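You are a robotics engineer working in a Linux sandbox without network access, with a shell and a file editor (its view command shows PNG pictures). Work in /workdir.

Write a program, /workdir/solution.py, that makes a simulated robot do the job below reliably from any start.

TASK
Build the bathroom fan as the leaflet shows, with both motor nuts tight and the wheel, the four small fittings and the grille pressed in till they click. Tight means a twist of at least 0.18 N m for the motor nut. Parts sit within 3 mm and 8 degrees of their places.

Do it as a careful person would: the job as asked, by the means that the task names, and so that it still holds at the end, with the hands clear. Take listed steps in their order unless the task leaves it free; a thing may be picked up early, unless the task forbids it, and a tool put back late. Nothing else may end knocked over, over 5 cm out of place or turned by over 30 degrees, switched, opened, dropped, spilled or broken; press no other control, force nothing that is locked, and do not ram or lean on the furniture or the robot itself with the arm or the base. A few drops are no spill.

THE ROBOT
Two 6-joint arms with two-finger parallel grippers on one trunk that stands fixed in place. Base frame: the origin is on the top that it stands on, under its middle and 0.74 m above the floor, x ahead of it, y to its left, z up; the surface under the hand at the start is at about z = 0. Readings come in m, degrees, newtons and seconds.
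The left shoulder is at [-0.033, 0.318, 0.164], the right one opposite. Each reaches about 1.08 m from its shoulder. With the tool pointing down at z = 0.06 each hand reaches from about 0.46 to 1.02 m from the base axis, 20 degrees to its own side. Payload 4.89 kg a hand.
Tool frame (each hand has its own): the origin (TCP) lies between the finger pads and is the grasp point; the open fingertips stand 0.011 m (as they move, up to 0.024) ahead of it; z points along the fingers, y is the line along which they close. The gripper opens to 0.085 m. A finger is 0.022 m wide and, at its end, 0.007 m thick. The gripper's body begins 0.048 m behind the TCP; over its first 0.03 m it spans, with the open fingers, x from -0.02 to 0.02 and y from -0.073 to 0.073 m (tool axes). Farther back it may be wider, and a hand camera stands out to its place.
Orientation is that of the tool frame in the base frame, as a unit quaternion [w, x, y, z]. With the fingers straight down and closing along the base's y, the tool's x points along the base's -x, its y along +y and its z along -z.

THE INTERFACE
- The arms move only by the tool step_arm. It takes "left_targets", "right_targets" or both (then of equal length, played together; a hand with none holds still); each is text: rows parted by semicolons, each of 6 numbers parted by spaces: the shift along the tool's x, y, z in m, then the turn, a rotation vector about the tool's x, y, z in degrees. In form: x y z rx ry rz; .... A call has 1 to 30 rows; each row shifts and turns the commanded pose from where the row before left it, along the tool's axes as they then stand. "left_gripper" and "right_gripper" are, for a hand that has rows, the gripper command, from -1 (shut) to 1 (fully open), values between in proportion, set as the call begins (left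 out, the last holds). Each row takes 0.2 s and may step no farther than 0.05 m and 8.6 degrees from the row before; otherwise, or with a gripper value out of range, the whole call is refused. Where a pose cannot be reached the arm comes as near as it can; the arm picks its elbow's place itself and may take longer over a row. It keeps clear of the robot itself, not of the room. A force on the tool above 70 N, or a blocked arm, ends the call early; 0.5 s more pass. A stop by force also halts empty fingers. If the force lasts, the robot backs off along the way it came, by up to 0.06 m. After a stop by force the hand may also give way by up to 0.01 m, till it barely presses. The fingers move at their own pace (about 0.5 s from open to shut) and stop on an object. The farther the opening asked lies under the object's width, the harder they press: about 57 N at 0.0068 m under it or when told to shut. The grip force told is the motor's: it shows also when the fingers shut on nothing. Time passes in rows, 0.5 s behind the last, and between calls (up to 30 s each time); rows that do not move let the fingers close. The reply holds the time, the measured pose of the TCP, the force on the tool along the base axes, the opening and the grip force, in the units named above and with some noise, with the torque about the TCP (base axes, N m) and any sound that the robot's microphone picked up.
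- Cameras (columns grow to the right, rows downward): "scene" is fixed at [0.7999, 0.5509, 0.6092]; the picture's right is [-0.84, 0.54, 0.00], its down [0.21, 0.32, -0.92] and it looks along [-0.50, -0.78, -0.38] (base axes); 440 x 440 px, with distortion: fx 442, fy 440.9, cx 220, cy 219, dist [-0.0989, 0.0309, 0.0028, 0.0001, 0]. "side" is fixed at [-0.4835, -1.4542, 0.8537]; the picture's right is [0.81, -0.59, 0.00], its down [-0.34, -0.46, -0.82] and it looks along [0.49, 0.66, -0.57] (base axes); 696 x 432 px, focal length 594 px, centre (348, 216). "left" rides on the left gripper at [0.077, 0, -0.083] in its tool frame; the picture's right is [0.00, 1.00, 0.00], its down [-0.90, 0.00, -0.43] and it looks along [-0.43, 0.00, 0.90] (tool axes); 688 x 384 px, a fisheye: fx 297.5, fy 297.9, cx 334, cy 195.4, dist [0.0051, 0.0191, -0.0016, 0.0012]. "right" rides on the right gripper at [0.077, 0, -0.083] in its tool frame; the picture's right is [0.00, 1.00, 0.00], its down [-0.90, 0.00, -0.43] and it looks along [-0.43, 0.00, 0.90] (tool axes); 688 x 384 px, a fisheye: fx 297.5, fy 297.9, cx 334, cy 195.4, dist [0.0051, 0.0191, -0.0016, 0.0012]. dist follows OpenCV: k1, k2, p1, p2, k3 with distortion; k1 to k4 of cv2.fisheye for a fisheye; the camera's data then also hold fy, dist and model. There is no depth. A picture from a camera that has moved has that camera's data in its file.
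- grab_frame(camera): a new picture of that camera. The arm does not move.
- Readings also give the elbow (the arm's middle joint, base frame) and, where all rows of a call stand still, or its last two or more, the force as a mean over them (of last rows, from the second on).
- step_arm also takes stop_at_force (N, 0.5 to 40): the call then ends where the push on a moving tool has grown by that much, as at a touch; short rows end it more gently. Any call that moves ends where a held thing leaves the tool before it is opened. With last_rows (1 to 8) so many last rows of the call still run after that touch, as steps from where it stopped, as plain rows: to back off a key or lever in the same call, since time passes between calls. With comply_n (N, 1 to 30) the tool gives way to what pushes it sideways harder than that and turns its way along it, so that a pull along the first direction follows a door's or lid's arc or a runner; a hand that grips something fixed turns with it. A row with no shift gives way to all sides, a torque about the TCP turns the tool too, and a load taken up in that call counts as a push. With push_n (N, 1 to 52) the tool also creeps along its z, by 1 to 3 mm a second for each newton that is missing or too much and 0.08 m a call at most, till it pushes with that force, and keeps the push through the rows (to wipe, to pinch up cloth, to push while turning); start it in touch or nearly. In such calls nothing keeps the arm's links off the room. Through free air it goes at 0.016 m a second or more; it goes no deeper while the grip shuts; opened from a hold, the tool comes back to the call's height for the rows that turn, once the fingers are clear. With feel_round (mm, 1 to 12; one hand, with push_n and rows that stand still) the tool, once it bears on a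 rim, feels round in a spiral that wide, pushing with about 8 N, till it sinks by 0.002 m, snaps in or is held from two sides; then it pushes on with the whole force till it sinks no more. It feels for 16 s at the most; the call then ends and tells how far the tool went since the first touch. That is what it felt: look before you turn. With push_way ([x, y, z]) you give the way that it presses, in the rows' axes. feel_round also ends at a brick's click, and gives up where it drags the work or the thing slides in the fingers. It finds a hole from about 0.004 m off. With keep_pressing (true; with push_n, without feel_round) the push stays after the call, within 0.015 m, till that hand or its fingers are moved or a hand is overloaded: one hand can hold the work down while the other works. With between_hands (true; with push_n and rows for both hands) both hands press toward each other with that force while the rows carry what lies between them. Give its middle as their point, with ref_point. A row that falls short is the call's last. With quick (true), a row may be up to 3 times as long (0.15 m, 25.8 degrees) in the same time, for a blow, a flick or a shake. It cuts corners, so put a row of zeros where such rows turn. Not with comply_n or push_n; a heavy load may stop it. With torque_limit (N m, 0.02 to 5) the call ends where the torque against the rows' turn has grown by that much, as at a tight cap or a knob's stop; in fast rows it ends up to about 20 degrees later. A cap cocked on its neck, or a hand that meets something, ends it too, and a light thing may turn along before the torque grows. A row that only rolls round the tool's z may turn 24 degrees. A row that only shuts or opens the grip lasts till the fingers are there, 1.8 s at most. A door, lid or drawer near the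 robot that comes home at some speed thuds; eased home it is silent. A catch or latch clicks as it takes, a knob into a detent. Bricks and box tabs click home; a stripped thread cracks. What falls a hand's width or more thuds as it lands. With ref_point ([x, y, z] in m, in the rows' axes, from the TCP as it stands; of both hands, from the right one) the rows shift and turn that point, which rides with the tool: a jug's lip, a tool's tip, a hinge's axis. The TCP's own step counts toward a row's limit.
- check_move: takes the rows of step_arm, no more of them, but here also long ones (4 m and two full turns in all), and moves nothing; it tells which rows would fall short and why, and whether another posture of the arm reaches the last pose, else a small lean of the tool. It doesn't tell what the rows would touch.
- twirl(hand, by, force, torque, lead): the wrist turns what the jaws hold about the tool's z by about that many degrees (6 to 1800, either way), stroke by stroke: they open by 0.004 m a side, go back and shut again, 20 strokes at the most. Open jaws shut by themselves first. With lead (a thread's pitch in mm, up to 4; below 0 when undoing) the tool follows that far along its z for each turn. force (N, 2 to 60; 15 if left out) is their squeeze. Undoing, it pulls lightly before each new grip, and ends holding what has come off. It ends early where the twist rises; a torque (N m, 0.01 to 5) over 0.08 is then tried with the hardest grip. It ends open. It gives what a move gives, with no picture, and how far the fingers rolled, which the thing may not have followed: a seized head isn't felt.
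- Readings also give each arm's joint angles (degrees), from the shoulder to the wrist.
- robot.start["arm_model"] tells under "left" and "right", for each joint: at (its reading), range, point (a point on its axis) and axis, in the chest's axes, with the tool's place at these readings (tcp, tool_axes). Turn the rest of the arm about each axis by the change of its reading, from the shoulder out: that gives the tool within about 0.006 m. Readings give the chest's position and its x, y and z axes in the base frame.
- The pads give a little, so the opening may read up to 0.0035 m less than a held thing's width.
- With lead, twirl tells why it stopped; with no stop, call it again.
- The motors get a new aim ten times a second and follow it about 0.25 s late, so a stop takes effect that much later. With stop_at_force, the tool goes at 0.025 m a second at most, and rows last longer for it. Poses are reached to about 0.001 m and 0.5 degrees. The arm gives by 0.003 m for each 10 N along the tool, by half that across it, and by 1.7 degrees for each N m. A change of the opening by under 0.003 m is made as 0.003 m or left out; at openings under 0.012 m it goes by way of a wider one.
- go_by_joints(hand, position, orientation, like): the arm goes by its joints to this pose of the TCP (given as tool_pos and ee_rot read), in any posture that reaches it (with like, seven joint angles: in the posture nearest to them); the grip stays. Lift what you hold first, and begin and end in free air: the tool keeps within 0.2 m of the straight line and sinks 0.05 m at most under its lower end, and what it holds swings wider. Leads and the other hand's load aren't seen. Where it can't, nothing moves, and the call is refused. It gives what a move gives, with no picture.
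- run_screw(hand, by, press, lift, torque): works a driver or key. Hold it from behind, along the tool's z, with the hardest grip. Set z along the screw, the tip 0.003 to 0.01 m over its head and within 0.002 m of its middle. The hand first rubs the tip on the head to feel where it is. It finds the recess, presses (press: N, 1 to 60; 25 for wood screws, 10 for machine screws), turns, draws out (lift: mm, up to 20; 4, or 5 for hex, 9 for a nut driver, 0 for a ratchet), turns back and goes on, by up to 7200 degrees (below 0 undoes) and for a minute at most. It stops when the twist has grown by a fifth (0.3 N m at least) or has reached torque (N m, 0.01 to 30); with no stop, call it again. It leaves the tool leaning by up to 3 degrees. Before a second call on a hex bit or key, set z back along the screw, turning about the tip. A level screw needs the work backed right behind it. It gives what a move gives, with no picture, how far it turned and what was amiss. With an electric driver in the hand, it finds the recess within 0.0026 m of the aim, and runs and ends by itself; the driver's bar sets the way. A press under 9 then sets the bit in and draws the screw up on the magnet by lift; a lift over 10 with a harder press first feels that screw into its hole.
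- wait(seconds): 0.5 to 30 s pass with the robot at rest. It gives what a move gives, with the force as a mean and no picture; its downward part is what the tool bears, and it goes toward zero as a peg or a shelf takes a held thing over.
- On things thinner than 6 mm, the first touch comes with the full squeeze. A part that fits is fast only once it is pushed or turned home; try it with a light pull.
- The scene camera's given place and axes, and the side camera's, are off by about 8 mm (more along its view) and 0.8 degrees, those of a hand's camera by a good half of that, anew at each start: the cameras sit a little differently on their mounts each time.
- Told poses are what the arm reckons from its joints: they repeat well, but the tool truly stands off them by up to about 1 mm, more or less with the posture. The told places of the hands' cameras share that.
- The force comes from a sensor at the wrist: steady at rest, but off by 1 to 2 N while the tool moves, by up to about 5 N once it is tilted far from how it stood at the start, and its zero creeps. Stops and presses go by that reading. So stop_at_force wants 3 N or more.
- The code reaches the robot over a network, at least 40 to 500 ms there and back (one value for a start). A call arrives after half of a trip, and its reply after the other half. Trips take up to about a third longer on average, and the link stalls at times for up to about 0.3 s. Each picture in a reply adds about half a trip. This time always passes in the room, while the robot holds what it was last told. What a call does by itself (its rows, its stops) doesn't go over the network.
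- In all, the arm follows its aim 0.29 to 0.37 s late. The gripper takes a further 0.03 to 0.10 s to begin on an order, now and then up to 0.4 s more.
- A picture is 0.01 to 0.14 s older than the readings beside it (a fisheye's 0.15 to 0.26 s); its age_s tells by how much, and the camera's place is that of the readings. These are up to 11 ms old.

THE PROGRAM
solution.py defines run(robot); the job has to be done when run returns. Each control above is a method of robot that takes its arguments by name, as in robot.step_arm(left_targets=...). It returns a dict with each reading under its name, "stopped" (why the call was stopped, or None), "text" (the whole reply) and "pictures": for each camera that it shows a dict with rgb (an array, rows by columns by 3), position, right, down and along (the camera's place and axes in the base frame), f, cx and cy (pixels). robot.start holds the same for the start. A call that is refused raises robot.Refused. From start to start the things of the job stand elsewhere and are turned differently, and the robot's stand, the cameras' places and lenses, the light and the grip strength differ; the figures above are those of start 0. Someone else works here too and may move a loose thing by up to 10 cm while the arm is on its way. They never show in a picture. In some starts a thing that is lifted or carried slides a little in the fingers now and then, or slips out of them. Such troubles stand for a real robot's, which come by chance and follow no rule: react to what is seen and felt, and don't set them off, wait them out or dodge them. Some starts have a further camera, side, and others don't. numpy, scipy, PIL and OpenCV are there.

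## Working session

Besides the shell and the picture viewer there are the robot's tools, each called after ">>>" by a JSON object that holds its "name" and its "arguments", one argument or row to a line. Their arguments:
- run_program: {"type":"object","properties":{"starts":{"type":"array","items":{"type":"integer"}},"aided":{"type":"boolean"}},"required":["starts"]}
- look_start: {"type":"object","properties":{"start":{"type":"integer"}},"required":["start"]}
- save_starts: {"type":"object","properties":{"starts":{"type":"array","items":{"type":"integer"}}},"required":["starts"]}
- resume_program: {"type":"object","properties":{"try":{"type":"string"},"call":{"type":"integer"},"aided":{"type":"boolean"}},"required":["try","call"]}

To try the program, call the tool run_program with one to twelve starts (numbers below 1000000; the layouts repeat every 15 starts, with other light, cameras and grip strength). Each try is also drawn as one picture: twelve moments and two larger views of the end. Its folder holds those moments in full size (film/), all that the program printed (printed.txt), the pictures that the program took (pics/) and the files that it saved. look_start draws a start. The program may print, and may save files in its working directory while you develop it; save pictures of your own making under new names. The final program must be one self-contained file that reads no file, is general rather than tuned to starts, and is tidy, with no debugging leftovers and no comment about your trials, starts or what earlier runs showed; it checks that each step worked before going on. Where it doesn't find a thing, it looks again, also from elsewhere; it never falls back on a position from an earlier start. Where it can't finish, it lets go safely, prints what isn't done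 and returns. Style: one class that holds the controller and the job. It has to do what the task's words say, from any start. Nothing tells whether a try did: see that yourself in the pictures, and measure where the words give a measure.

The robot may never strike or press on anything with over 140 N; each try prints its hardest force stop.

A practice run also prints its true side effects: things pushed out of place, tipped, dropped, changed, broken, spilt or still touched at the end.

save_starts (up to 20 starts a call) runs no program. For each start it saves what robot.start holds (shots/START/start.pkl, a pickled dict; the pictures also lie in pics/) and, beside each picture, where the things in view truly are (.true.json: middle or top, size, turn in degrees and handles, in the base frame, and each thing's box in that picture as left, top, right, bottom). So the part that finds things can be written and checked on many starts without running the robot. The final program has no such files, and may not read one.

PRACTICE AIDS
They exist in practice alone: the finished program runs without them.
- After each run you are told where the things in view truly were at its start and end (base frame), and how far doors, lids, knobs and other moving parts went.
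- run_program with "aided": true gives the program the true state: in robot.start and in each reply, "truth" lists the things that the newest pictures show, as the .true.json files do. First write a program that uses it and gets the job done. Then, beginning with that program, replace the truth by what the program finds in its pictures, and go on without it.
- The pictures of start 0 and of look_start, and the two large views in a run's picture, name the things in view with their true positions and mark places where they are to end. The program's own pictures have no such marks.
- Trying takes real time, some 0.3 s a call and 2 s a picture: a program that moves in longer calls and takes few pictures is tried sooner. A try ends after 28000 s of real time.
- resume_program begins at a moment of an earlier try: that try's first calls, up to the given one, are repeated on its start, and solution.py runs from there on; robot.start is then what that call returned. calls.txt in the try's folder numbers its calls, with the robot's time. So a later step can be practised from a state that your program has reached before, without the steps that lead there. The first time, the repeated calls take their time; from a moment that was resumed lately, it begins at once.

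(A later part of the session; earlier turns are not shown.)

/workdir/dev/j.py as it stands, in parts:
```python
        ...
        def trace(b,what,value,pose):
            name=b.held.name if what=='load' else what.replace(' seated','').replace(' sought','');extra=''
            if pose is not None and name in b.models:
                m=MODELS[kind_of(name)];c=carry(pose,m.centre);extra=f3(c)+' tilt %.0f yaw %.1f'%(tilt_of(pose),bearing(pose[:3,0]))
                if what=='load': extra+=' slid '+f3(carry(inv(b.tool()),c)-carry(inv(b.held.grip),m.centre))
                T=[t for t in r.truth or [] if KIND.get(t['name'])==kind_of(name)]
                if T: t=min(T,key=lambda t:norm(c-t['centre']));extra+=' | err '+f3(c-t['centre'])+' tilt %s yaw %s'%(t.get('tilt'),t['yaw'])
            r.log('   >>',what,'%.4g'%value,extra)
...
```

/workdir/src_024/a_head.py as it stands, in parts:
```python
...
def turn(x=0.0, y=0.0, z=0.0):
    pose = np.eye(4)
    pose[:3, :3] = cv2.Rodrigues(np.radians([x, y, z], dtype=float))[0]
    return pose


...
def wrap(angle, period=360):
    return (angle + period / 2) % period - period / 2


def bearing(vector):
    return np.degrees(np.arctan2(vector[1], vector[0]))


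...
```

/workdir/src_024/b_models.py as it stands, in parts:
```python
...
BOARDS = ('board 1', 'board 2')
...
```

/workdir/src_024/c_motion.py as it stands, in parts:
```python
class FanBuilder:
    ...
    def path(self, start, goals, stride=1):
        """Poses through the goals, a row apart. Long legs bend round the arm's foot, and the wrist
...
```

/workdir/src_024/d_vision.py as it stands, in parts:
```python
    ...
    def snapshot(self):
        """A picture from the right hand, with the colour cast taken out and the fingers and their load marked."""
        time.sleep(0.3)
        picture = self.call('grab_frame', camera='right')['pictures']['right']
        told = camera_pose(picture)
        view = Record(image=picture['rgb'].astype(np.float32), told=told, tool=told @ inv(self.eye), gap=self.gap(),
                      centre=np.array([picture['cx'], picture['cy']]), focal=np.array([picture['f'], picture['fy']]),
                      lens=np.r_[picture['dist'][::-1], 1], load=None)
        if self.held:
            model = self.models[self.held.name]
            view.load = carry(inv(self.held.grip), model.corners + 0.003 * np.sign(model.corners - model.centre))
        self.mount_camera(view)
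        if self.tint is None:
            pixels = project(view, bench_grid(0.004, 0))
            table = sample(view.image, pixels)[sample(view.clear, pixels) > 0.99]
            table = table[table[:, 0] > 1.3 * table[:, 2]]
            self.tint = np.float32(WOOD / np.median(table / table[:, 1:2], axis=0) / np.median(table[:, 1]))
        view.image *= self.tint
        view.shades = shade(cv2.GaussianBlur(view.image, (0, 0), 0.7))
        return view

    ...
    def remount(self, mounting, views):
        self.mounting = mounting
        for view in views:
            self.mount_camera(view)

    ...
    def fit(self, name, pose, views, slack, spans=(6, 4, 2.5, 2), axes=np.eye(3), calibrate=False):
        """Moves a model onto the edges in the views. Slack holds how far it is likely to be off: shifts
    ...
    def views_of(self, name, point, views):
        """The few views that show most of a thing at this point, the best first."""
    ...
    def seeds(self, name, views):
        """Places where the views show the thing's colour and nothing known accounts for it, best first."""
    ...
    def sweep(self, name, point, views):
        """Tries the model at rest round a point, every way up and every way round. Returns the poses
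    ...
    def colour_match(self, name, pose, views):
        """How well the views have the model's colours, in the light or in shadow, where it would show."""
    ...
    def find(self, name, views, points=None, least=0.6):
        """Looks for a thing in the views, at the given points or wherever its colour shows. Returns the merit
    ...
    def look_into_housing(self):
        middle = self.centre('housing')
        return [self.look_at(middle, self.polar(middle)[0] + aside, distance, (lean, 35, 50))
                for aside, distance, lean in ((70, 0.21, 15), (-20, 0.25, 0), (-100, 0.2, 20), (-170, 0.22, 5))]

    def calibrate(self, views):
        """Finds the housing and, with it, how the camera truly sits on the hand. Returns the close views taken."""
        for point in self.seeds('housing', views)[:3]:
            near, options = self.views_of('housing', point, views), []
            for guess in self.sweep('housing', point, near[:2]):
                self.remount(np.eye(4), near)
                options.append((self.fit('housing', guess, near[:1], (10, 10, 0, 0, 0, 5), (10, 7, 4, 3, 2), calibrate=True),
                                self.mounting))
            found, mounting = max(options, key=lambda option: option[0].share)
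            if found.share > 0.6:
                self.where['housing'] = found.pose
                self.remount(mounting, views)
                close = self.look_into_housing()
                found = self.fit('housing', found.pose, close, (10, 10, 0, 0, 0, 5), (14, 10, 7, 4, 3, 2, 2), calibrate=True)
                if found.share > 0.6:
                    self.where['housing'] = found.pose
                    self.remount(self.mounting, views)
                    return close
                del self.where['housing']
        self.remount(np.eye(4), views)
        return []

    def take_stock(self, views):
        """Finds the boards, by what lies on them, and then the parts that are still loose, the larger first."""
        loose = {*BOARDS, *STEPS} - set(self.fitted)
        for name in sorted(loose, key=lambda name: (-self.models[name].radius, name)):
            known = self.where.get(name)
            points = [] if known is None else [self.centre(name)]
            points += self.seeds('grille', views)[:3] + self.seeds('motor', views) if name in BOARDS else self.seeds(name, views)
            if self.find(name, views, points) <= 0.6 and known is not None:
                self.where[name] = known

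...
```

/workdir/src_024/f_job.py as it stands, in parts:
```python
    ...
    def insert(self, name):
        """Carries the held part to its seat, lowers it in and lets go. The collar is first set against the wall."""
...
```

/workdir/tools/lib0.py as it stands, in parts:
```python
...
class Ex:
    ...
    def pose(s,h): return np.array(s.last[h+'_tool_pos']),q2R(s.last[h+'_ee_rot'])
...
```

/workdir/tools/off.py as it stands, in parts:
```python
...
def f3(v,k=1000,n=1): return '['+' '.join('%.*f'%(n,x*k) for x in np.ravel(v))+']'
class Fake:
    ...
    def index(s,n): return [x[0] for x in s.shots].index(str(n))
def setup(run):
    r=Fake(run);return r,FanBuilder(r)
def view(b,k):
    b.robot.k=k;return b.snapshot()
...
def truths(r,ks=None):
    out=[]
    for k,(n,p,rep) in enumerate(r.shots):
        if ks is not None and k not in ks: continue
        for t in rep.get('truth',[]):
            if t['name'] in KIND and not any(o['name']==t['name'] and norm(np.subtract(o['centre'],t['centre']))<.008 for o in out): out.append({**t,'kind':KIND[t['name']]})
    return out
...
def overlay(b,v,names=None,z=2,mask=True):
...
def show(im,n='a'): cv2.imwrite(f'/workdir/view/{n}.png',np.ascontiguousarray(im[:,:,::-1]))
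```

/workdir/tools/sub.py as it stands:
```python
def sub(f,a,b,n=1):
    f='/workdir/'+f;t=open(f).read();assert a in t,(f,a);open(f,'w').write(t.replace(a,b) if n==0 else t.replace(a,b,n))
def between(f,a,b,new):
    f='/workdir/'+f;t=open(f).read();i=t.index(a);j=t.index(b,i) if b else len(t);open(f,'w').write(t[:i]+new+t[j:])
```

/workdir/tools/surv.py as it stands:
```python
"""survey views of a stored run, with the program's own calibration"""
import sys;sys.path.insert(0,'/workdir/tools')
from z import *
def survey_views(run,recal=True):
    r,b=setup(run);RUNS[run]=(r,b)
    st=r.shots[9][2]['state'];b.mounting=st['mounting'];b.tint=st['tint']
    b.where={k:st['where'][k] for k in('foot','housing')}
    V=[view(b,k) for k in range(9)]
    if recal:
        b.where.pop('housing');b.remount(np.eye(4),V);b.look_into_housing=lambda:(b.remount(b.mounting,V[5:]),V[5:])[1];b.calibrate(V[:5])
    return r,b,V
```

```bash
cd /workdir && cat src/f_job.py; cat dev/base.py dev/j.py build.py
```

```text
    # ---- the job

    def approach(self, name):
        """Brings the open hand over a part, as seen afresh from there, and returns the hold to take."""
        views, hold = [], self.plan(name)
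        for _ in range(5):
            self.travel(hold.hover, hold.way, opening=hold.opening)
            views.append(self.snapshot())
            place, expected = self.centre(name), self.where[name]
            merit = self.find(name, views, [place], least=0.5)
            self.trace(name, merit, self.where.get(name))
            tipped = max(expected, self.where.get(name, expected), key=tilt_of)
            if len(views) == 1 and (merit < 0.75 or tilt_of(tipped) > 20):
                yaw = bearing(tipped[:3, 2]) + 20 if 45 < tilt_of(tipped) < 135 else yaw_of(self.aim) + 70
                views.append(self.look_at(place, yaw, 0.2))
                merit = self.find(name, views, [place], least=0.5)
                self.trace(name, merit, self.where.get(name))
            if name not in self.where and self.find(name, views) <= 0.6:
                raise RuntimeError('it is no longer there')
            hold = self.plan(name)
            distance, angle = apart(self.aim, hold.hover)
            if distance < 0.008 and angle < 12:
                return hold
        raise RuntimeError('it does not keep still')

    def come_down(self, hold):
        """Lowers the open fingers round a part. Where they touch something just short of it, it is held higher up."""
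        self.move(hold.hover, opening=hold.opening)
        self.settle(hold.hover, 0.001)
        if self.go(hold.tool, stop_at_force=6) and apart(self.tool(), hold.tool)[0] > 0.002:
            short = apart(self.tool(), hold.tool)[0] + 0.0015
            if short > min(hold.spare, 0.0075):
                raise RuntimeError('the fingers met something on their way down')
            hold.tool = shift(*short * hold.way) @ hold.tool
            hold.grip = inv(hold.origin) @ hold.tool
            self.go(hold.tool)
        self.settle(hold.tool, 0.001)

    def take(self, name):
        """Grips a part and lifts it."""
        hold = self.approach(name)
        self.shunned.append(hold.tool)
        self.come_down(hold)
        self.go(opening=hold.width - (0.008 if hold.firm else 0.0037))
        view = self.snapshot()
        del self.where[name]
        gripped = abs(self.gap() - hold.width) < 0.004 and self.reading['right_grasp_force'] > 3
        if gripped and not self.other_way_up(view, hold):
            self.held = hold
            self.check_load(view, (3, 0.5))
            if not self.go(shift(*0.008 * hold.way) @ self.aim, stop_at_force=12):
                self.shunned.pop()
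                self.rise()
                return
        self.held = None
        self.go(opening=hold.opening)
        raise RuntimeError('it does not sit in the fingers as it should')

    def let_go(self):
        hold, self.held = self.held, None
        self.where[hold.name] = self.tool() @ inv(hold.grip)
        self.go(self.tool(), opening=hold.width + 0.008)

    def set_down(self):
        """Stands the held part on a bare patch."""
        hold = self.held
        pose = self.placing(hold, self.spare_poses(hold, self.spare_spots(hold.name, self.aim[:3, 3] * (1, 1, 0))))
        if pose is None:
            raise RuntimeError('there is no room to set it down')
        tool = pose @ hold.grip
        self.travel(raised(tool, 0.025))
        self.go(raised(tool, -0.006), stop_at_force=3.5)
        if self.aim[2, 3] > tool[2, 3] + 0.01:
            self.shunned.append(tool)
            raise RuntimeError('something is in the way of setting it down')
        self.let_go()
        self.where[hold.name] = respun(self.models[hold.name], pose)
        self.rise()

    def insert(self, name):
        """Carries the held part to its seat, lowers it in and lets go. The collar is first set against the wall."""
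        job, hold = STEPS[name], self.held
        pose = self.placing(hold, self.seat_poses(name))
        if pose is None:
            hold.direct = False
            raise RuntimeError('this grip does not suit its seat')
        seat = inv(self.where['housing']) @ pose

        def tool_at(height, outward=0.005 * (name == 'collar')):
            return self.where['housing'] @ shift(x=outward) @ raised(seat, height) @ hold.grip

        def left():
            return (self.tool() @ inv(hold.grip))[2, 3] - job.seat[2, 3]

        self.travel(self.way_up(tool_at(0)))
        for lower in (False, True):
            if lower and self.go(tool_at(job.travel + 0.007), stop_at_force=7):
                raise RuntimeError('it met something above its seat')
            view = self.snapshot()
            self.check_load(view, (0.8, 2.5))
            if not hold.direct:
                raise RuntimeError('it sits askew in the fingers')
            if name != 'grille' and not self.follow_housing([view]):
                raise RuntimeError('the housing has moved')
        self.settle(tool_at(job.travel + 0.006))
        self.heard = ''
        goal = tool_at(-0.003)
        if name == 'collar':
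            self.go(tool_at(job.travel + 0.006, -0.0025), stop_at_force=3)
            self.go(shift(*0.001 * self.where['housing'][:3, 0]) @ self.aim)
            goal = raised(self.aim, goal[2, 3] - self.aim[2, 3])
        self.go(goal, stop_at_force=5)
        if left() > 0.003:
            self.push(9)
        sank = left() < job.lodged or 'sank' in self.push(20 if hold.firm else 9, 3, feel_round=4)
        self.trace('left', left(), None)
        if left() > job.lodged + 0.002 * sank:
            raise RuntimeError('it does not find its way in')
        self.let_go()

    def twist_home(self):
        """Turns the gripped nut by small steps and tells whether the twist has risen to what is needed."""
        rest, twists = self.reading['right_ft_torque'][2], [0.0]
        self.go(opening=0)
        while len(twists) < 25 and self.wrist() < 165 and (len(twists) < 12 or twists[-1] > 0.08):
            self.roll(3 if twists[-1] > 0.1 else 7)
            twists.append(self.reading['right_ft_torque'][2] - rest)
            if twists[-1] > TIGHT + 0.04 or min(twists[-3:]) > TIGHT:
                return True
        return False

    def tighten(self, name):
        """Runs a nut down its stud, stroke by stroke, till it is tight."""
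        job, model, nut, stopped = STEPS[name], self.models[name], self.where[name], None
        width = job.widths[0]

        def round_nut(yaw):
            height = model.centre[2] + fingertip(width) + max(0, nut[2, 3] - job.seat[2, 3] - 0.0005)
            return hanging(self.seat(name)[:3, 3] + height * UP, yaw)

        tool = round_nut(yaw_of(self.aim))
        if apart(self.aim, tool)[0] > 0.01:
            tool = round_nut(self.polar(nut[:3, 3])[0])
            self.travel(raised(tool, 0.02), opening=width + 0.008)
        if self.go(tool, stop_at_force=6):
            raise RuntimeError('the fingers do not get round it')
        for _ in range(16):
            if not stopped or self.wrist() > 40:
                self.roll(-160 - self.wrist())
            self.settle(round_nut(yaw_of(self.aim)), 0.001)
            before = self.wrist()
            tight = stopped and self.twist_home()
            if not tight:
                self.go(opening=width - 0.003)
                if self.reading['right_grasp_force'] < 3:
                    raise RuntimeError('it is not on its stud')
                stopped = self.roll(160 - self.wrist(), torque_limit=0.09)
            nut = raised(nut, (before - self.wrist()) / 360000)
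            self.go(opening=width + 0.005)
            if tight:
                self.where[name] = self.seat(name)
                return
        raise RuntimeError('it does not come tight')

    def press(self, name):
        """Sets the fingertips on a part and presses it home."""
        job, tool = STEPS[name], self.pressing(name)
        above = raised(tool, max(0, self.where[name][2, 3] - job.seat[2, 3]) + 0.008)
        if apart(self.aim, above)[1] < 25 and apart(self.aim, above)[0] < 0.05:
            self.move(raised(self.aim, above[2, 3] - self.aim[2, 3] + 0.003), above)
            self.go(opening=job.spread)
        else:
            self.travel(above, opening=job.spread)
        self.settle(above, 0.001)
        if not self.go(raised(tool, -0.005), stop_at_force=5):
            raise RuntimeError('it is not on its seat')
        self.trace('touch', self.tool()[2, 3] - tool[2, 3], None)
        if self.tool()[2, 3] - tool[2, 3] > job.lodged + 0.001:
            raise RuntimeError('it stands on the rim of its seat')
        for force in (20, 30, 38, 45, 52) if job.clicks else (15,):
            if force < 30 or 'snap' not in self.heard:
                self.push(force, 5)
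        height = self.tool()[2, 3] - tool[2, 3]
        self.trace('pressed', height, None)
        self.rise()
        if abs(height) > 0.0025 or (job.clicks and 'snap' not in self.heard):
            raise RuntimeError('it has not gone home')

    def join(self, name):
        """From now on the part belongs to the housing's model."""
        housing = self.models['housing']
        parts = [moved(part, STEPS[name].seat[:3, 3]) for part in self.models[name].parts]
        self.models['housing'] = solid(housing.parts + parts, housing.colour, housing.period)
        del self.where[name]
        self.fitted.append(name)

    def put_in(self, name):
        """Carries a step through from wherever it stands. A part that lies badly is first set down anew."""
        for _ in range(5):
            if not self.held and not self.entered(name):
                if name == 'grille':
                    self.find_housing()
                self.take(name)
            if not self.held or self.held.direct:
                break
            self.set_down()
        else:
            raise RuntimeError('no grip on it suits its seat')
        if self.held:
            self.insert(name)
        if kind_of(name) == 'nut':
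            self.tighten(name)
        self.press(name)
        self.join(name)

    def back_off(self):
        """Rises from the work, leaving behind what will not come along."""
        if self.go(self.way_up(self.aim, self.way), stop_at_force=15) and self.held:
            self.let_go()
        self.rise()

    def recover(self, name, mishaps):
        """Backs off after a mishap and looks how things stand. One grip gets two goes at the seat."""
        last = self.centre(name) if name in self.where else self.tool()[:3, 3]
        self.back_off()
        if self.held and (self.held.tried or not self.held.direct or name == 'grille'):
            self.set_down()
        elif self.held:
            self.held.tried = True
            self.find_housing()
        elif mishaps % 3:
            self.look_for(name, last)
        else:
            self.where.pop(name, None)
            self.survey()
            self.look_for(name, self.centre(name) if name in self.where else last)

    def install(self, name):
        """Does one step of the leaflet, trying again after a mishap, and tells whether it is done."""
        self.shunned, self.heard = [], ''
        for mishaps in range(10):
            try:
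                if mishaps or name not in self.where:
                    self.recover(name, mishaps)
                self.put_in(name)
                return True
            except (RuntimeError, self.robot.Refused) as trouble:
                print(f'{name}: {trouble}')
                self.trace(name + ' TROUBLE ' + str(trouble), 0, None)
        return False

    def clear_hand(self):
        """Puts down whatever is still held and lifts the open hand well off the work."""
        with contextlib.suppress(RuntimeError, self.robot.Refused):
            self.back_off()
            if self.held:
                self.set_down()
        with contextlib.suppress(RuntimeError, self.robot.Refused):
            if self.held:
                self.go(raised(self.aim, -self.aim[2, 3]), stop_at_force=4)
                self.let_go()
        self.go(raised(self.way_up(self.aim, self.way), 0.06))
        self.go(opening=WIDEST)

    def build(self):
        try:
            self.park_left_hand()
            self.survey()
            for name in STEPS:
                if not self.install(name):
                    break
        except (RuntimeError, self.robot.Refused) as trouble:
            print(trouble)
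        finally:
            self.clear_hand()
        undone = [name for name in STEPS if name not in self.fitted]
        print('Not done: ' + ', '.join(undone) if undone else 'The fan is built.')
import pickle, time, traceback, re
def f3(v, k=1000, n=1): return '[' + ' '.join('%.*f' % (n, x * k) for x in np.ravel(v)) + ']'
def fp(T): return 'None' if T is None else f3(T[:3, 3]) + ' yaw %.1f z%s' % (yaw_of(T), f3(T[:3, 2], 1, 2))
KNOWN = re.compile(r'^(time_s|left_|right_|chest|right joints|left joints|truth|stops so far)')
class Spy:
    def __init__(s, robot):
        s.r = robot; s.start = robot.start; s.Refused = robot.Refused; s.n = 0; s.shots = []; s.last = {k: v for k, v in robot.start.items() if k not in ('pictures', 'truth')}; s.truth = robot.start.get('truth'); s.f = open('log.txt', 'w')
    def log(s, *a): print(*a, file=s.f, flush=True)
    def __getattr__(s, name):
        def f(**kw):
            r = getattr(s.r, name)(**kw); s.n += 1
            if r.get('truth'): s.truth = r['truth']
            if name == 'grab_frame':
                s.shots.append((str(s.n), r['pictures'][kw['camera']], {**s.last, **{k: v for k, v in r.items() if k != 'pictures'}}))
                s.log(s.n, 'pic', kw['camera'], list(r) if len(s.shots) == 1 else ''); return r
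            if name == 'check_move':
                s.log(s.n, 'check', r['text'][:150]); return r
            s.last = {**s.last, **{k: v for k, v in r.items() if k not in ('pictures', 'truth')}}
            h = kw.get('hand') or ('left' if 'left_targets' in kw else 'right')
            o = {k: (round(v, 3) if isinstance(v, float) else v) for k, v in kw.items() if not k.endswith('targets') and k != 'hand'}
            w, x, y, z = r[h + '_ee_rot']; T = shift(*r[h + '_tool_pos']); T[:3, :3] = Rotation.from_quat([x, y, z, w]).as_matrix()
            extra = [l.replace("the force on the tool changed by as much as was asked; the commanded pose now lies on the row\x27s line, as far along as the tool got","TOUCH") for l in r['text'].split('\n') if not KNOWN.match(l)]
            s.log(s.n, 't%.0f' % r['time_s'], h[0].upper(), name if name != 'step_arm' else 'x%d' % (kw[h + '_targets'].count(';') + 1), o or '', fp(T), 'F', f3(r[h + '_ft_force'], 1), 'Tz %.2f' % r[h + '_ft_torque'][2],
                  'g %.1f/%.0f' % (r[h + '_finger_gap'] * 1000, r[h + '_grasp_force']), *extra)
            return r
        return f
    def save(s): pickle.dump(s.shots, open('shots.pkl', 'wb'))
def run(robot):
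    spy = Spy(robot)
    try: main(spy)
    except Exception:
        spy.log(traceback.format_exc()); print(traceback.format_exc()[-600:])
    finally: spy.save()
KIND={'fan housing':'housing','motor mount':'mount','fan motor':'motor','duct collar':'collar','motor nut':'nut','motor capacitor':'capacitor','blower wheel':'wheel','fan grille':'grille','fan receptacle':'receptacle','cable gland':'gland','humidity sensor':'sensor','fan parts board':'board','fan grille board':'board'}
def main(r):
    class B(FanBuilder):
        def trace(b,what,value,pose):
            name=b.held.name if what=='load' else what.replace(' seated','').replace(' sought','');extra=''
            if pose is not None and name in b.models:
                m=MODELS[kind_of(name)];c=carry(pose,m.centre);extra=f3(c)+' tilt %.0f yaw %.1f'%(tilt_of(pose),bearing(pose[:3,0]))
                if what=='load': extra+=' slid '+f3(carry(inv(b.tool()),c)-carry(inv(b.held.grip),m.centre))
                T=[t for t in r.truth or [] if KIND.get(t['name'])==kind_of(name)]
                if T: t=min(T,key=lambda t:norm(c-t['centre']));extra+=' | err '+f3(c-t['centre'])+' tilt %s yaw %s'%(t.get('tilt'),t['yaw'])
            r.log('   >>',what,'%.4g'%value,extra)
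        def snapshot(b):
            v=FanBuilder.snapshot(b);r.shots[-1][2]['state']=dict(eye=b.eye,mounting=b.mounting,tint=b.tint,where=dict(b.where),fitted=list(b.fitted),held=b.held and dict(vars(b.held)));return v
        def survey(b):
            FanBuilder.survey(b)
            for n in b.models:
                if n in b.where: b.trace(n,0,b.where[n])
                elif n not in b.fitted: r.log('   >> MISSING',n);print('missing',n)
        def install(b,name):
            r.log('=====',name,'cpu %.0f'%time.process_time());r.save()
            return FanBuilder.install(b,name) and name!=globals().get('UNTIL')
    S=globals().get('STATE')
    if S:
        r.start={**{k:v for k,v in S.items() if k!='state'},**r.start};r.last={**r.start,**r.last};r.last.pop('pictures',0);r.last.pop('truth',0)
    if S: r.start['pictures']={'right':dict(position=[0,0,0],right=[1,0,0],down=[0,1,0],along=[0,0,1])}
    b=B(r)
    if S:
        st=S['state'];b.eye=st['eye'];b.mounting=st['mounting'];b.tint=st['tint'];b.where=st['where'];b.held=st['held'] and Record(**st['held'])
        for n in st['fitted']+globals().get('DONE',[]):
            b.where.pop(n,0);b.fitted.append(n);b.models['housing']=solid(b.models['housing'].parts+[moved(p,STEPS[n].seat[:3,3]) for p in b.models[n].parts],GREY,360)
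        if 'experiment' in globals(): return experiment(b,r)
        for n in globals().get('ONLY',STEPS):
            if n not in b.fitted and not b.install(n): break
        print('fitted:',b.fitted)
    elif 'ORDER' in globals():
        b.park_left_hand();b.survey()
        for n in ORDER:
            if not b.install(n) and b.held: b.set_down()
        print('not fitted:',[n for n in STEPS if n not in b.fitted])
    else: b.build()
import sys,glob,pickle,base64,re,types
s=''.join(open(f).read() for f in sorted(glob.glob('/workdir/src/*.py')))
if len(sys.argv)>1:
    s+='\n\n'+open('/workdir/dev/base.py').read()
    for a in sys.argv[1:]:
        if a[0]=='@':
            run,n=a[1:].split(':');rep=[x[2] for x in pickle.load(open(glob.glob(f'/workdir/runs/{run}*/shots.pkl')[0],'rb')) if int(x[0])<=int(n) and 'state' in x[2]][-1]
            rep={k:v for k,v in rep.items() if k in('state','arm_model','chest position')}
            s+='\n\nSTATE=pickle.loads(__import__("base64").b64decode(%r))\n'%base64.b64encode(pickle.dumps(rep))
        else: s+='\n\n'+(open(f'/workdir/dev/{a}.py').read() if '=' not in a else a+'\n')
open('/workdir/solution.py','w').write(s)
compile(s,'solution.py','exec')
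```

```bash
cd /workdir && cat tools/off.py tools/t_survey.py tools/sub.py; ls runs | tail -50; grep -n ">>" runs/024_start35/log.txt | head -40
```

```text
"""offline harness: replays stored pictures through the program's vision"""
import sys,glob,pickle,time,numpy as np,cv2
import os
os.system("rm -f /workdir/view/a.png")
src=''.join(open(f).read() for f in sorted(glob.glob('/workdir/src/*.py')))
exec(compile(src,'sol','exec'),globals())
time=Record(sleep=lambda s:0,time=time.time)
def f3(v,k=1000,n=1): return '['+' '.join('%.*f'%(n,x*k) for x in np.ravel(v))+']'
class Fake:
    def __init__(s,run):
        s.shots=[x for x in pickle.load(open(glob.glob(f'/workdir/runs/{run}/shots.pkl')[0] if glob.glob(f'/workdir/runs/{run}/shots.pkl') else glob.glob(f'/workdir/runs/{run}*/shots.pkl')[0],'rb'))]
        s.start={**s.shots[0][2],'pictures':{'right':s.shots[0][1]}}; s.k=0
    def grab_frame(s,camera):
        n,p,r=s.shots[s.k]; return {**r,'pictures':{'right':p}}
    def index(s,n): return [x[0] for x in s.shots].index(str(n))
def setup(run):
    r=Fake(run);return r,FanBuilder(r)
def view(b,k):
    b.robot.k=k;return b.snapshot()
KIND={'fan housing':'housing','motor mount':'mount','fan motor':'motor','duct collar':'collar','motor nut':'nut','motor capacitor':'capacitor','blower wheel':'wheel','fan grille':'grille','fan receptacle':'receptacle','cable gland':'gland','humidity sensor':'sensor','fan parts board':'board','fan grille board':'board'}
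def truths(r,ks=None):
    out=[]
    for k,(n,p,rep) in enumerate(r.shots):
        if ks is not None and k not in ks: continue
        for t in rep.get('truth',[]):
            if t['name'] in KIND and not any(o['name']==t['name'] and norm(np.subtract(o['centre'],t['centre']))<.008 for o in out): out.append({**t,'kind':KIND[t['name']]})
    return out
def tpose(t):
    m=MODELS[t['kind']];return shift(*t['centre'])@turn(z=t['yaw'])@shift(*-m.centre)
def overlay(b,v,names=None,z=2,mask=True):
    im=cv2.resize(np.clip(255*(v.image/255)**.8,0,255).astype(np.uint8),None,fx=z,fy=z,interpolation=cv2.INTER_CUBIC)
    if mask: im[cv2.morphologyEx(cv2.resize(v.clear,None,fx=z,fy=z,interpolation=0),cv2.MORPH_GRADIENT,np.ones((2,2)))>0]=(0,255,255)
    for n in names or b.where:
        e=expected_edges(v,b.models[n],b.where[n],b.scene(n))
        if len(e.points)==0: continue
        o,w=match_edges(v,e,2)
        for u,oo,ww in zip(e.pixels,o,w): cv2.circle(im,tuple((((u+.5)*z-.5)*8).round().astype(int).tolist()),8,(0,255,0) if abs(oo)<1.1 and ww>.15 else (255,0,255),-1,cv2.LINE_AA,3)
    return im
def show(im,n='a'): cv2.imwrite(f'/workdir/view/{n}.png',np.ascontiguousarray(im[:,:,::-1]))
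"""regression of take_stock on stored surveys: python3 tools/t_survey.py RUN..."""
import sys;sys.path.insert(0,'/workdir/tools')
from surv import *
for run in sys.argv[1:]:
    r,b,V=survey_views(run);t0=time.time();T=truths(r,range(9));M={}
    of=b.find
    def find(name,views,points=None):
        M[name]=of(name,views,points);return M[name]
    b.find=find;b.take_stock(V);s=''
    for n in (*BOARDS,*STEPS):
        if n not in b.where: s+=f' [{n} MISSING {M[n]:.2f}]';continue
        c=b.centre(n);tt=[t for t in T if t['kind']==kind_of(n)]
        if not tt: s+=f' [{n} no truth]';continue
        t=min(tt,key=lambda t:norm(c-t['centre']));e=norm(c-t['centre'])*1000
        bad=e>4 or abs(tilt_of(b.where[n])-t.get('tilt',0))>8
        s+=f' [{n} {M[n]:.2f} e{e:.0f} tilt{tilt_of(b.where[n]):.0f}/{t.get("tilt",0):.0f}]' if bad else f' {n[:3]}{M[n]:.2f}'
    print(run,'%.0fs'%(time.time()-t0),s,flush=True)
def sub(f,a,b,n=1):
    f='/workdir/'+f;t=open(f).read();assert a in t,(f,a);open(f,'w').write(t.replace(a,b) if n==0 else t.replace(a,b,n))
def between(f,a,b,new):
    f='/workdir/'+f;t=open(f).read();i=t.index(a);j=t.index(b,i) if b else len(t);open(f,'w').write(t[:i]+new+t[j:])
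020_start2
020_start4
020_start7
020_start9
021_start0
022_start0
022_start1
022_start12
022_start13
022_start14
022_start2
022_start3
022_start4
022_start5
022_start6
022_start7
022_start9
023_start1
023_start10
023_start11
023_start12
023_start14
023_start17
023_start19
023_start21
023_start22
023_start5
023_start8
023_start9
024_start30
024_start31
024_start32
024_start33
024_start34
024_start35
024_start36
024_start37
024_start38
024_start39
024_start40
024_start41
mock1
mock10
mock11
mock2
mock3
mock4
mock7
mock8
mock9
29:   >> foot 0 [60.0 -420.0 115.0] tilt 0 yaw 0.0
30:   >> housing 0 [363.9 -599.2 41.0] tilt 0 yaw -29.6 | err [8.9 -4.2 0.0] tilt 0 yaw 150.0
31:   >> board 1 0 [350.9 -299.2 6.0] tilt 0 yaw 90.1 | err [0.9 0.8 0.0] tilt 0 yaw -90.0
32:   >> board 2 0 [366.6 -904.6 6.0] tilt 0 yaw 0.1 | err [16.6 -14.6 0.0] tilt 0 yaw -90.0
33:   >> mount 1 0 [126.4 -294.7 6.0] tilt 0 yaw 180.0 | err [0.4 0.3 0.0] tilt 0 yaw 92.0
34:   >> mount 2 0 [265.5 -146.5 6.0] tilt 0 yaw -180.0 | err [0.5 0.5 0.0] tilt 0 yaw 105.0
35:   >> motor 0 [325.9 -854.8 38.0] tilt 0 yaw 90.0 | err [0.9 0.2 -0.0] tilt 0 yaw -90.0
36:   >> nut 1 0 [233.1 -389.2 13.5] tilt 0 yaw 180.0 | err [0.1 0.8 -0.5] tilt 0 yaw -90.0
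37:   >> nut 2 0 [64.7 -302.0 7.6] tilt 0 yaw -180.0 | err [0.7 0.0 -0.4] tilt 0 yaw -29.0
38:   >> wheel 0 [433.3 -824.7 19.0] tilt 0 yaw 180.0 | err [1.3 0.3 0.0] tilt 0 yaw -90.0
39:   >> gland 0 [230.7 -902.2 22.4] tilt 2 yaw -177.3 | err [1.7 -0.2 2.4] tilt 0 yaw -171.0
40:   >> receptacle 0 [303.4 -971.6 15.8] tilt 90 yaw -156.0 | err [1.4 0.4 -0.2] tilt 90 yaw 24.0
41:   >> sensor 0 [243.0 -969.5 22.0] tilt 0 yaw 90.3 | err [1.0 0.5 -0.0] tilt 0 yaw -90.0
42:   >> capacitor 0 [355.4 -980.6 18.6] tilt 90 yaw -151.7 | err [1.4 1.4 -0.4] tilt 90 yaw 118.0
43:   >> collar 0 [439.4 -959.7 50.5] tilt 0 yaw 27.4 | err [2.4 0.3 -0.5] tilt 0 yaw 27.0
44:   >> grille 0 [383.8 -299.1 22.5] tilt 0 yaw 90.0 | err [0.8 0.9 -0.5] tilt 0 yaw -90.0
50:   >> mount 1 0.9429 [126.9 -293.2 6.0] tilt 0 yaw 180.0 | err [0.9 1.8 0.0] tilt 0 yaw 92.0
58:   >> load 0.9199 [126.9 -294.4 5.4] tilt 0 yaw 179.9 slid [-0.5 0.6 0.7] | err [0.9 0.6 -0.6] tilt 1 yaw 92.0
64:   >> load 0.989 [308.8 -564.4 127.6] tilt 0 yaw 135.6 slid [2.7 -0.4 -0.6] | err [0.8 0.6 -0.4] tilt 0 yaw 48.0
65:   >> housing 0.7296 [365.3 -598.5 41.0] tilt 0 yaw -29.6 | err [10.3 -3.5 0.0] tilt 0 yaw 150.0
68:   >> load 0.9481 [310.5 -563.7 58.4] tilt 0 yaw 135.6 slid [2.5 0.2 -0.7] | err [1.5 0.3 -0.6] tilt 0 yaw 48.0
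69:   >> housing 0.6309 [365.0 -598.9 41.0] tilt 0 yaw -29.6 | err [10.0 -3.9 0.0] tilt 0 yaw 150.0
74:   >> left 0.01671 
80:   >> touch -0.0003957 
82:   >> pressed -0.0003957 
89:   >> mount 2 0.985 [266.1 -147.5 6.0] tilt 0 yaw 180.0 | err [1.1 -0.5 0.0] tilt 0 yaw 105.0
97:   >> load 0.8369 [267.7 -146.9 6.2] tilt 0 yaw 179.9 slid [-0.9 -1.0 0.1] | err [0.7 0.1 0.2] tilt 0 yaw 106.0
103:   >> load 0.8687 [414.5 -626.9 128.2] tilt 0 yaw 60.3 slid [0.5 0.5 0.1] | err [0.5 0.1 0.2] tilt 0 yaw -13.0
104:   >> housing 0.6696 [363.2 -599.0 41.0] tilt 0 yaw -29.5 | err [8.2 -4.0 0.0] tilt 0 yaw 150.0
107:   >> load 0.9022 [412.4 -626.7 58.5] tilt 0 yaw 60.4 slid [0.6 0.5 0.0] | err [0.4 0.3 -0.5] tilt 0 yaw -13.0
108:   >> housing 0.5879 [363.5 -598.9 41.0] tilt 0 yaw -29.7 | err [8.5 -3.9 0.0] tilt 0 yaw 150.0
111:   >> left -0.0001733 
117:   >> touch -0.0004957 
119:   >> pressed -0.0005957 
126:   >> motor 0.8741 [325.6 -853.9 38.0] tilt 0 yaw 90.1 | err [0.6 1.1 -0.0] tilt 0 yaw -90.0
133:   >> load 0.8073 [326.0 -854.3 37.6] tilt 0 yaw 89.9 slid [-0.7 0.9 -0.3] | err [1.0 0.7 -0.4] tilt 0 yaw -90.0
139:   >> load 0.8157 [359.6 -596.1 153.0] tilt 1 yaw 150.0 slid [0.0 0.4 0.1] | err [0.6 -0.1 -0.0] tilt 0 yaw -30.0
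140:   >> housing 0.9167 [363.9 -598.8 41.0] tilt 0 yaw -29.5 | err [8.9 -3.8 0.0] tilt 0 yaw 150.0
143:   >> load 0.8371 [359.2 -596.0 59.5] tilt 1 yaw 150.4 slid [0.5 0.4 -0.2] | err [1.2 0.0 -0.5] tilt 0 yaw -30.0
144:   >> housing 0.6015 [363.3 -598.9 41.0] tilt 0 yaw -29.4 | err [8.3 -3.9 0.0] tilt 0 yaw 150.0
```

```bash
cd /workdir && cat tools/surv.py && python3 - <<'E'
import sys;sys.path.insert(0,'tools')
from sub import *
sub('src/d_vision.py',"table = table[table[:, 0] > 1.3 * table[:, 2]]","table = table[(table[:, 0] > 1.3 * table[:, 2]) & (table[:, 1] > 10)]")
E
cat > tools/t_cal.py <<'E'
import sys;sys.path.insert(0,'/workdir/tools')
from off import *
run=sys.argv[1]
r,b=setup(run)
V=[view(b,k) for k in range(5)]
for point in b.seeds('housing',V)[:1]:
    near=b.views_of('housing',point,V)
    print('near',[V.index(v) if 0 else [id(x) for x in V].index(id(v)) for v in near])
    for g in b.sweep('housing',point,near[:2]):
        b.remount(np.eye(4),near)
        f=b.fit('housing',g,near[:1],(10,10,0,0,0,5),(10,7,4,3,2),calibrate=True)
        print('%.1f'%bearing(g[:3,0]),'-> %.1f'%bearing(f.pose[:3,0]),f3(f.pose[:3,3]),f.count,'%.2f'%f.share,'col %.2f'%b.colour_match('housing',f.pose,near[:1]))
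ims=[view(b,k).image for k in (2,5,6,7)]
show(np.clip(np.vstack([np.hstack(ims[:2]),np.hstack(ims[2:])]),0,255).astype(np.uint8))
E
python3 tools/t_cal.py 024_start35
```

```text
"""survey views of a stored run, with the program's own calibration"""
import sys;sys.path.insert(0,'/workdir/tools')
from z import *
def survey_views(run,recal=True):
    r,b=setup(run);RUNS[run]=(r,b)
    st=r.shots[9][2]['state'];b.mounting=st['mounting'];b.tint=st['tint']
    b.where={k:st['where'][k] for k in('foot','housing')}
    V=[view(b,k) for k in range(9)]
    if recal:
        b.where.pop('housing');b.remount(np.eye(4),V);b.look_into_housing=lambda:(b.remount(b.mounting,V[5:]),V[5:])[1];b.calibrate(V[:5])
    return r,b,V
near [2, 3]
150.0 -> 150.2 [361.7 -594.1 0.0] 773 0.63 col 0.85
-30.0 -> -29.9 [363.9 -597.5 0.0] 756 0.71 col 0.83
60.0 -> 60.5 [349.9 -591.0 0.0] 797 0.25 col 0.67
-120.0 -> -119.8 [350.8 -587.8 0.0] 790 0.30 col 0.68
-84.0 -> -83.6 [359.7 -638.1 0.0] 790 0.19 col 0.62
```

View /workdir/view/a.png

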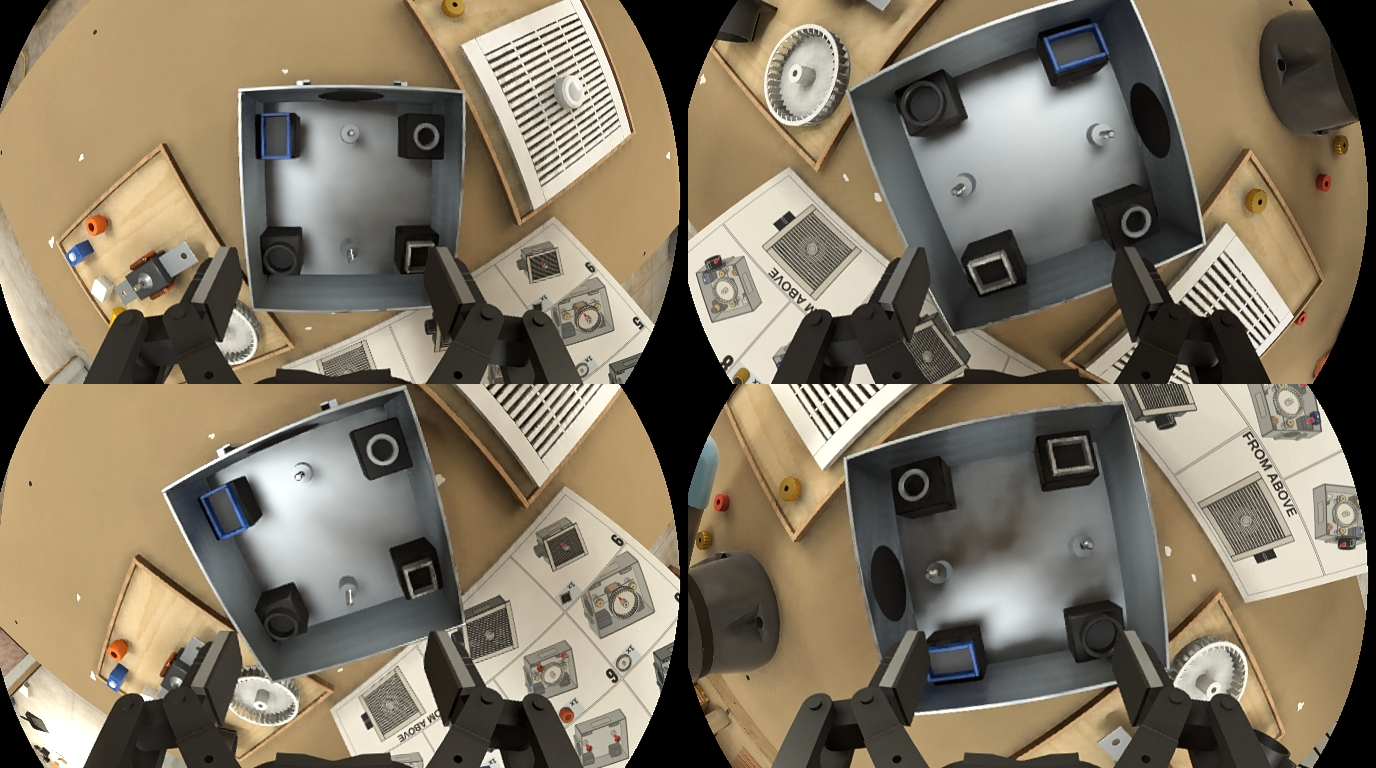

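```bash
cd /workdir && python3 - <<'E'
import sys;sys.path.insert(0,'tools')
from sub import *
between('src/d_vision.py','    def calibrate(self, views):','    def take_stock(','''    def fit_with_camera(self, guesses, views, spans):
        """Fits the housing and the camera's mounting together from each guess. Keeps the best, if it is good enough."""
        before, fits = self.mounting, []
        for guess in guesses:
            fits.append(self.fit('housing', guess, views, (10, 10, 0, 0, 0, 5), spans, calibrate=True))
            fits[-1].mounting = self.mounting
            self.remount(before, views)
        best = max(fits, key=attrgetter('share'))
        self.trace('housing', best.share, best.pose)
        self.trace('second', sorted(f.share for f in fits)[-2], None)
        if best.share > 0.6:
            self.where['housing'], self.mounting = best.pose, best.mounting
        return best.share > 0.6

    def calibrate(self, views):
        """Finds the housing and, with it, how the camera truly sits on the hand. Returns the close views taken."""
        for point in self.seeds('housing', views)[:3]:
            near = self.views_of('housing', point, views)
            if self.fit_with_camera(self.sweep('housing', point, near[:2]), near[:1], (10, 7, 4, 3, 2)):
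                close, pose = self.look_into_housing(), self.where.pop('housing')
                if self.fit_with_camera([pose, pose @ turn(z=180)], close, (14, 10, 7, 4, 3, 2, 2)):
                    self.remount(self.mounting, views + close)
                    return close
                self.mounting = np.eye(4)
        return []

''')
sub('tools/off.py',"def setup(run):","FanBuilder.trace=lambda *a:0\ndef setup(run):")
sub('tools/t_survey.py',"def find(name,views,points=None):\n        M[name]=of(name,views,points)","def find(name,views,points=None,**k):\n        M[name]=of(name,views,points,**k)")
E
cat > tools/t_cal.py <<'E'
import sys;sys.path.insert(0,'/workdir/tools')
from off import *
for run in sys.argv[1:]:
  try:
    r,b=setup(run);L=[]
    b.trace=lambda w,v,p:L.append('%.2f'%v)
    V=[view(b,k) for k in range(5)]
    if len(r.shots)<10: print(run,'short');continue
    b.look_into_housing=lambda:[view(b,k) for k in range(5,9)]
    c=b.calibrate(V)
    t=[t for t in truths(r,range(9)) if t['kind']=='housing']
    print(run,L,'yaw err %.1f'%wrap(bearing(b.where['housing'][:3,0])-t[0]['yaw']) if t else '',flush=True)
  except Exception as e: print(run,'EXC',repr(e))
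E
export OMP_NUM_THREADS=1; (python3 tools/t_cal.py $(ls runs | grep '^024') > /tmp/c1.txt &  python3 tools/t_cal.py $(ls runs | grep '^023') > /tmp/c2.txt; wait); cat /tmp/c1.txt /tmp/c2.txt
```

```text
024_start30 ['0.80', '0.64', '0.81', '0.65'] yaw err -0.8
024_start31 ['0.81', '0.69', '0.81', '0.65'] yaw err -0.3
024_start32 ['0.80', '0.64', '0.78', '0.62'] yaw err -0.6
024_start33 ['0.85', '0.74', '0.83', '0.70'] yaw err -0.4
024_start34 ['0.88', '0.73', '0.89', '0.78'] yaw err -0.3
024_start35 ['0.71', '0.63', '0.86', '0.72'] yaw err 0.4
024_start36 ['0.85', '0.68', '0.82', '0.67'] yaw err 0.3
024_start37 ['0.84', '0.68', '0.78', '0.63'] yaw err 0.4
024_start38 ['0.87', '0.72', '0.84', '0.69'] yaw err -0.5
024_start39 ['0.81', '0.68', '0.80', '0.66'] yaw err -0.9
024_start40 ['0.81', '0.68', '0.80', '0.65'] yaw err -0.3
024_start41 ['0.82', '0.68', '0.82', '0.68'] yaw err -0.3
023_start1 ['0.84', '0.70', '0.83', '0.68'] yaw err -0.2
023_start10 ['0.85', '0.73', '0.84', '0.72'] yaw err -0.3
023_start11 ['0.83', '0.68', '0.82', '0.68'] yaw err -0.1
023_start12 ['0.86', '0.74', '0.87', '0.71'] yaw err -0.4
023_start14 ['0.83', '0.71', '0.82', '0.67'] yaw err 0.3
023_start17 ['0.85', '0.71', '0.83', '0.67'] yaw err 0.8
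023_start19 ['0.84', '0.70', '0.84', '0.69'] yaw err -0.6
023_start21 ['0.85', '0.67', '0.85', '0.71'] yaw err 0.3
023_start22 ['0.84', '0.70', '0.81', '0.64'] yaw err 0.4
023_start5 ['0.85', '0.67', '0.85', '0.70'] yaw err 0.3
023_start8 ['0.87', '0.72', '0.86', '0.71'] yaw err -0.2
023_start9 ['0.86', '0.73', '0.84', '0.70'] yaw err -1.4
```

```bash
cd /workdir && sed -i 's/b.look_into_housing=lambda:(b.remount(b.mounting,V\[5:\]),V\[5:\])\[1\]/b.look_into_housing=lambda:(b.remount(b.mounting,V[5:]),V[5:])[1]/' tools/surv.py && export OMP_NUM_THREADS=1; (python3 tools/t_survey.py $(ls runs | grep '^024' | grep -v 34) > /tmp/c1.txt 2>&1 &  python3 tools/t_survey.py $(ls runs | grep '^023') > /tmp/c2.txt 2>&1; wait); cat /tmp/c1.txt /tmp/c2.txt
```

```text
024_start30 40s  boa0.82 boa0.91 mou0.94 mou0.88 mot0.68 nut0.78 nut0.83 whe0.79 gla0.80 rec0.92 sen0.68 cap0.68 col0.87 gri0.82
024_start31 13s  boa0.90 boa0.82 mou1.01 mou0.98 mot0.83 nut0.86 nut0.82 whe0.86 gla0.89 rec0.98 sen0.86 cap0.96 col0.92 gri1.02
024_start32 32s  boa0.83 boa0.83 mou0.99 mou0.97 mot0.80 nut0.79 nut0.74 whe0.80 gla0.74 rec0.89 sen0.68 cap0.78 col0.94 gri0.99
024_start33 19s  boa0.87 boa0.86 mou0.96 mou0.72 mot0.83 nut0.89 nut0.85 whe0.87 gla0.90 rec0.95 sen0.95 cap0.85 col0.86 gri0.98
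024_start35 16s  boa0.90 boa0.93 mou1.04 mou0.86 mot0.86 nut0.95 nut0.95 whe0.91 gla0.84 rec0.87 sen0.92 cap0.80 col0.97 gri1.02
024_start36 19s  boa0.89 boa0.92 mou0.96 mou0.99 mot0.79 nut0.88 nut0.73 whe0.89 gla0.85 rec0.92 sen0.91 cap0.90 col0.86 gri1.01
024_start37 53s  boa0.82 boa0.79 mou0.97 mou0.95 mot0.76 nut0.75 [nut 2 0.67 e3 tilt0/30] whe0.79 gla0.86 rec0.91 sen0.70 cap0.85 col0.75 gri0.97
024_start38 17s  boa0.93 boa0.82 mou0.99 mou1.02 mot0.88 nut0.82 nut0.89 whe0.90 gla0.93 rec0.97 sen0.86 cap0.91 col0.91 gri0.97
024_start39 81s  boa0.78 boa0.87 mou0.78 mou0.77 mot0.64 nut0.77 [nut 2 MISSING 0.56] whe0.71 gla0.70 rec0.83 [sensor MISSING 0.59] cap0.69 col0.71 [grille MISSING 0.60]
024_start40 26s  boa0.87 boa0.78 mou0.97 mou0.98 mot0.85 nut0.88 nut0.85 whe0.79 gla0.77 rec0.89 sen0.75 cap0.83 col0.80 gri1.00
024_start41 19s  boa0.89 boa0.87 mou0.96 mou0.70 mot0.82 nut0.87 nut0.77 whe0.84 gla0.93 rec0.96 sen0.86 cap0.85 col0.89 gri0.94
023_start1 18s  boa0.93 boa0.91 mou0.99 mou0.99 mot0.84 nut0.92 nut0.86 whe0.88 gla0.89 rec0.94 sen0.84 cap0.91 col0.94 gri1.00
023_start10 17s  boa0.92 boa0.90 mou1.00 mou0.98 mot0.89 nut0.96 nut0.65 whe0.85 gla0.82 rec0.97 sen0.90 cap0.87 col0.89 gri1.00
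023_start11 22s  boa0.88 boa0.90 mou0.96 mou0.72 mot0.85 nut0.93 nut0.76 whe0.90 gla0.81 rec0.90 sen0.82 cap0.84 col0.90 gri1.01
023_start12 17s  boa0.84 boa0.80 mou0.92 mou0.90 mot0.85 nut0.91 nut0.85 whe0.82 gla0.83 rec0.97 sen0.91 cap0.83 col0.89 gri0.95
023_start14 19s  boa0.94 boa0.88 mou0.96 mou0.68 mot0.87 nut0.92 nut0.90 whe0.92 gla0.95 rec1.00 sen0.80 cap0.92 col0.91 gri1.00
023_start17 32s  boa0.95 boa0.83 mou0.76 mou0.85 mot0.72 nut0.82 nut0.69 whe0.87 gla0.75 rec0.89 sen0.80 cap0.86 col0.87 gri0.81
023_start19 36s  boa0.85 boa0.73 mou0.79 mou0.78 mot0.62 nut0.84 [nut 2 MISSING 0.55] whe0.76 gla0.80 rec0.84 sen0.80 cap0.78 col0.83 gri0.82
023_start21 18s  boa0.91 boa0.91 mou0.94 mou0.91 mot0.79 nut0.85 nut0.94 whe0.92 gla0.88 rec1.00 sen0.95 cap0.84 col0.91 gri0.89
023_start22 33s  boa0.82 boa0.85 mou0.87 mou0.84 mot0.72 nut0.80 nut0.78 whe0.87 gla0.90 rec0.95 sen0.84 cap0.90 col0.81 gri0.93
023_start5 17s  boa0.86 [board 2 0.75 e20 tilt0/0] mou1.03 mou0.90 mot0.89 nut0.95 nut0.88 whe0.89 [gland 0.64 e6 tilt0/0] rec0.91 sen0.91 cap0.84 col0.96 gri0.99
023_start8 19s  boa0.92 boa0.84 mou0.98 mou0.97 mot0.78 nut0.91 nut0.91 whe0.91 gla0.91 rec0.98 sen0.90 cap0.94 col0.78 gri0.99
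023_start9 70s  boa0.75 boa0.73 mou0.81 mou0.66 mot0.60 nut0.76 [nut 2 MISSING 0.59] [wheel 0.79 e6 tilt0/0] gla0.69 [receptacle 0.88 e4 tilt90/90] sen0.72 cap0.61 [collar MISSING 0.57] gri0.71
```

```bash
cd /workdir && cat > /tmp/t1.py <<'E'
import sys;sys.path.insert(0,'/workdir/tools')
from surv import *
r,b,V=survey_views('023_start5')
oa=b.appraise
def ap(name,pose,views):
    f=oa(name,pose,views);print(name,f3(pose[:2,3]),'%.0f'%bearing(pose[:3,0]),'->',f3(f.pose[:2,3]),'%.1f'%bearing(f.pose[:3,0]),f.count,'%.2f %.1f'%(f.merit,f.weight),len(views));return f
b.appraise=ap
for name in BOARDS:
    pts=b.seeds('grille',V)[:3]+b.seeds('motor',V);print([f3(p) for p in pts])
    b.find(name,V,pts)
r2,b2,V2=survey_views('024_start39')
print(b2.tint,b.tint)
show(np.vstack([np.hstack([overlay(b,V[k],['board 2'],1) for k in (0,1)]),np.hstack([np.clip(V2[k].image,0,255).astype(np.uint8) for k in (1,4)])]))
E
python3 /tmp/t1.py
```

```text
['[413.9 -304.5 16.5]', '[438.0 -834.8 16.5]', '[427.0 -818.2 32.0]', '[320.1 -857.0 32.0]', '[329.9 -371.1 32.0]', '[329.9 -244.8 32.0]', '[427.0 -244.8 32.0]', '[446.5 -963.9 32.0]', '[77.2 -380.8 32.0]', '[242.4 -973.7 32.0]', '[271.5 -623.8 32.0]']
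board 1 [348.2 -296.3] 90 -> [349.4 -299.0] 90.0 790 0.86 286.4 3
board 1 [364.6 -312.8] 0 -> [364.7 -314.2] -0.1 754 0.58 62.8 3
board 1 [348.2 -312.8] 174 -> [344.2 -313.1] 174.5 702 0.29 -146.0 3
board 1 [430.3 -329.2] 54 -> [427.3 -336.0] 53.7 861 0.23 -228.3 3
board 1 [463.1 -238.9] 126 -> [467.3 -241.3] 125.0 973 0.19 -303.9 3
['[413.9 -304.5 16.5]', '[438.0 -834.8 16.5]', '[427.0 -818.2 32.0]', '[320.1 -857.0 32.0]', '[329.9 -371.1 32.0]', '[320.1 -244.8 32.0]', '[446.5 -963.9 32.0]', '[427.0 -244.8 32.0]', '[77.2 -380.8 32.0]', '[242.4 -973.7 32.0]', '[271.5 -623.8 32.0]']
board 2 [348.2 -296.3] 90 -> [349.4 -299.0] 90.0 790 0.00 -395.0 3
board 2 [364.6 -312.8] 0 -> [364.7 -314.2] -0.1 719 0.00 -359.5 3
board 2 [348.2 -312.8] 174 -> [347.5 -312.6] 172.2 609 0.00 -304.5 3
board 2 [430.3 -329.2] 54 -> [427.5 -335.4] 53.6 769 0.00 -384.5 3
board 2 [463.1 -238.9] 126 -> [467.9 -243.2] 125.1 847 0.00 -423.5 3
board 2 [372.3 -900.5] 0 -> [364.4 -904.5] -0.1 535 0.75 135.4 3
board 2 [372.3 -875.9] 174 -> [369.4 -870.9] 173.8 612 0.26 -149.8 3
board 2 [372.3 -884.1] 90 -> [368.5 -889.4] 89.7 624 0.43 -45.0 3
board 2 [503.7 -900.5] 48 -> [502.3 -901.4] 47.0 756 0.14 -271.0 3
board 2 [454.4 -843.1] 126 -> [452.4 -839.6] 124.7 714 0.19 -224.1 3
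[0.93920016 1.0085405  1.0225952 ] [1.2538835 1.1786662 1.1398919]
```

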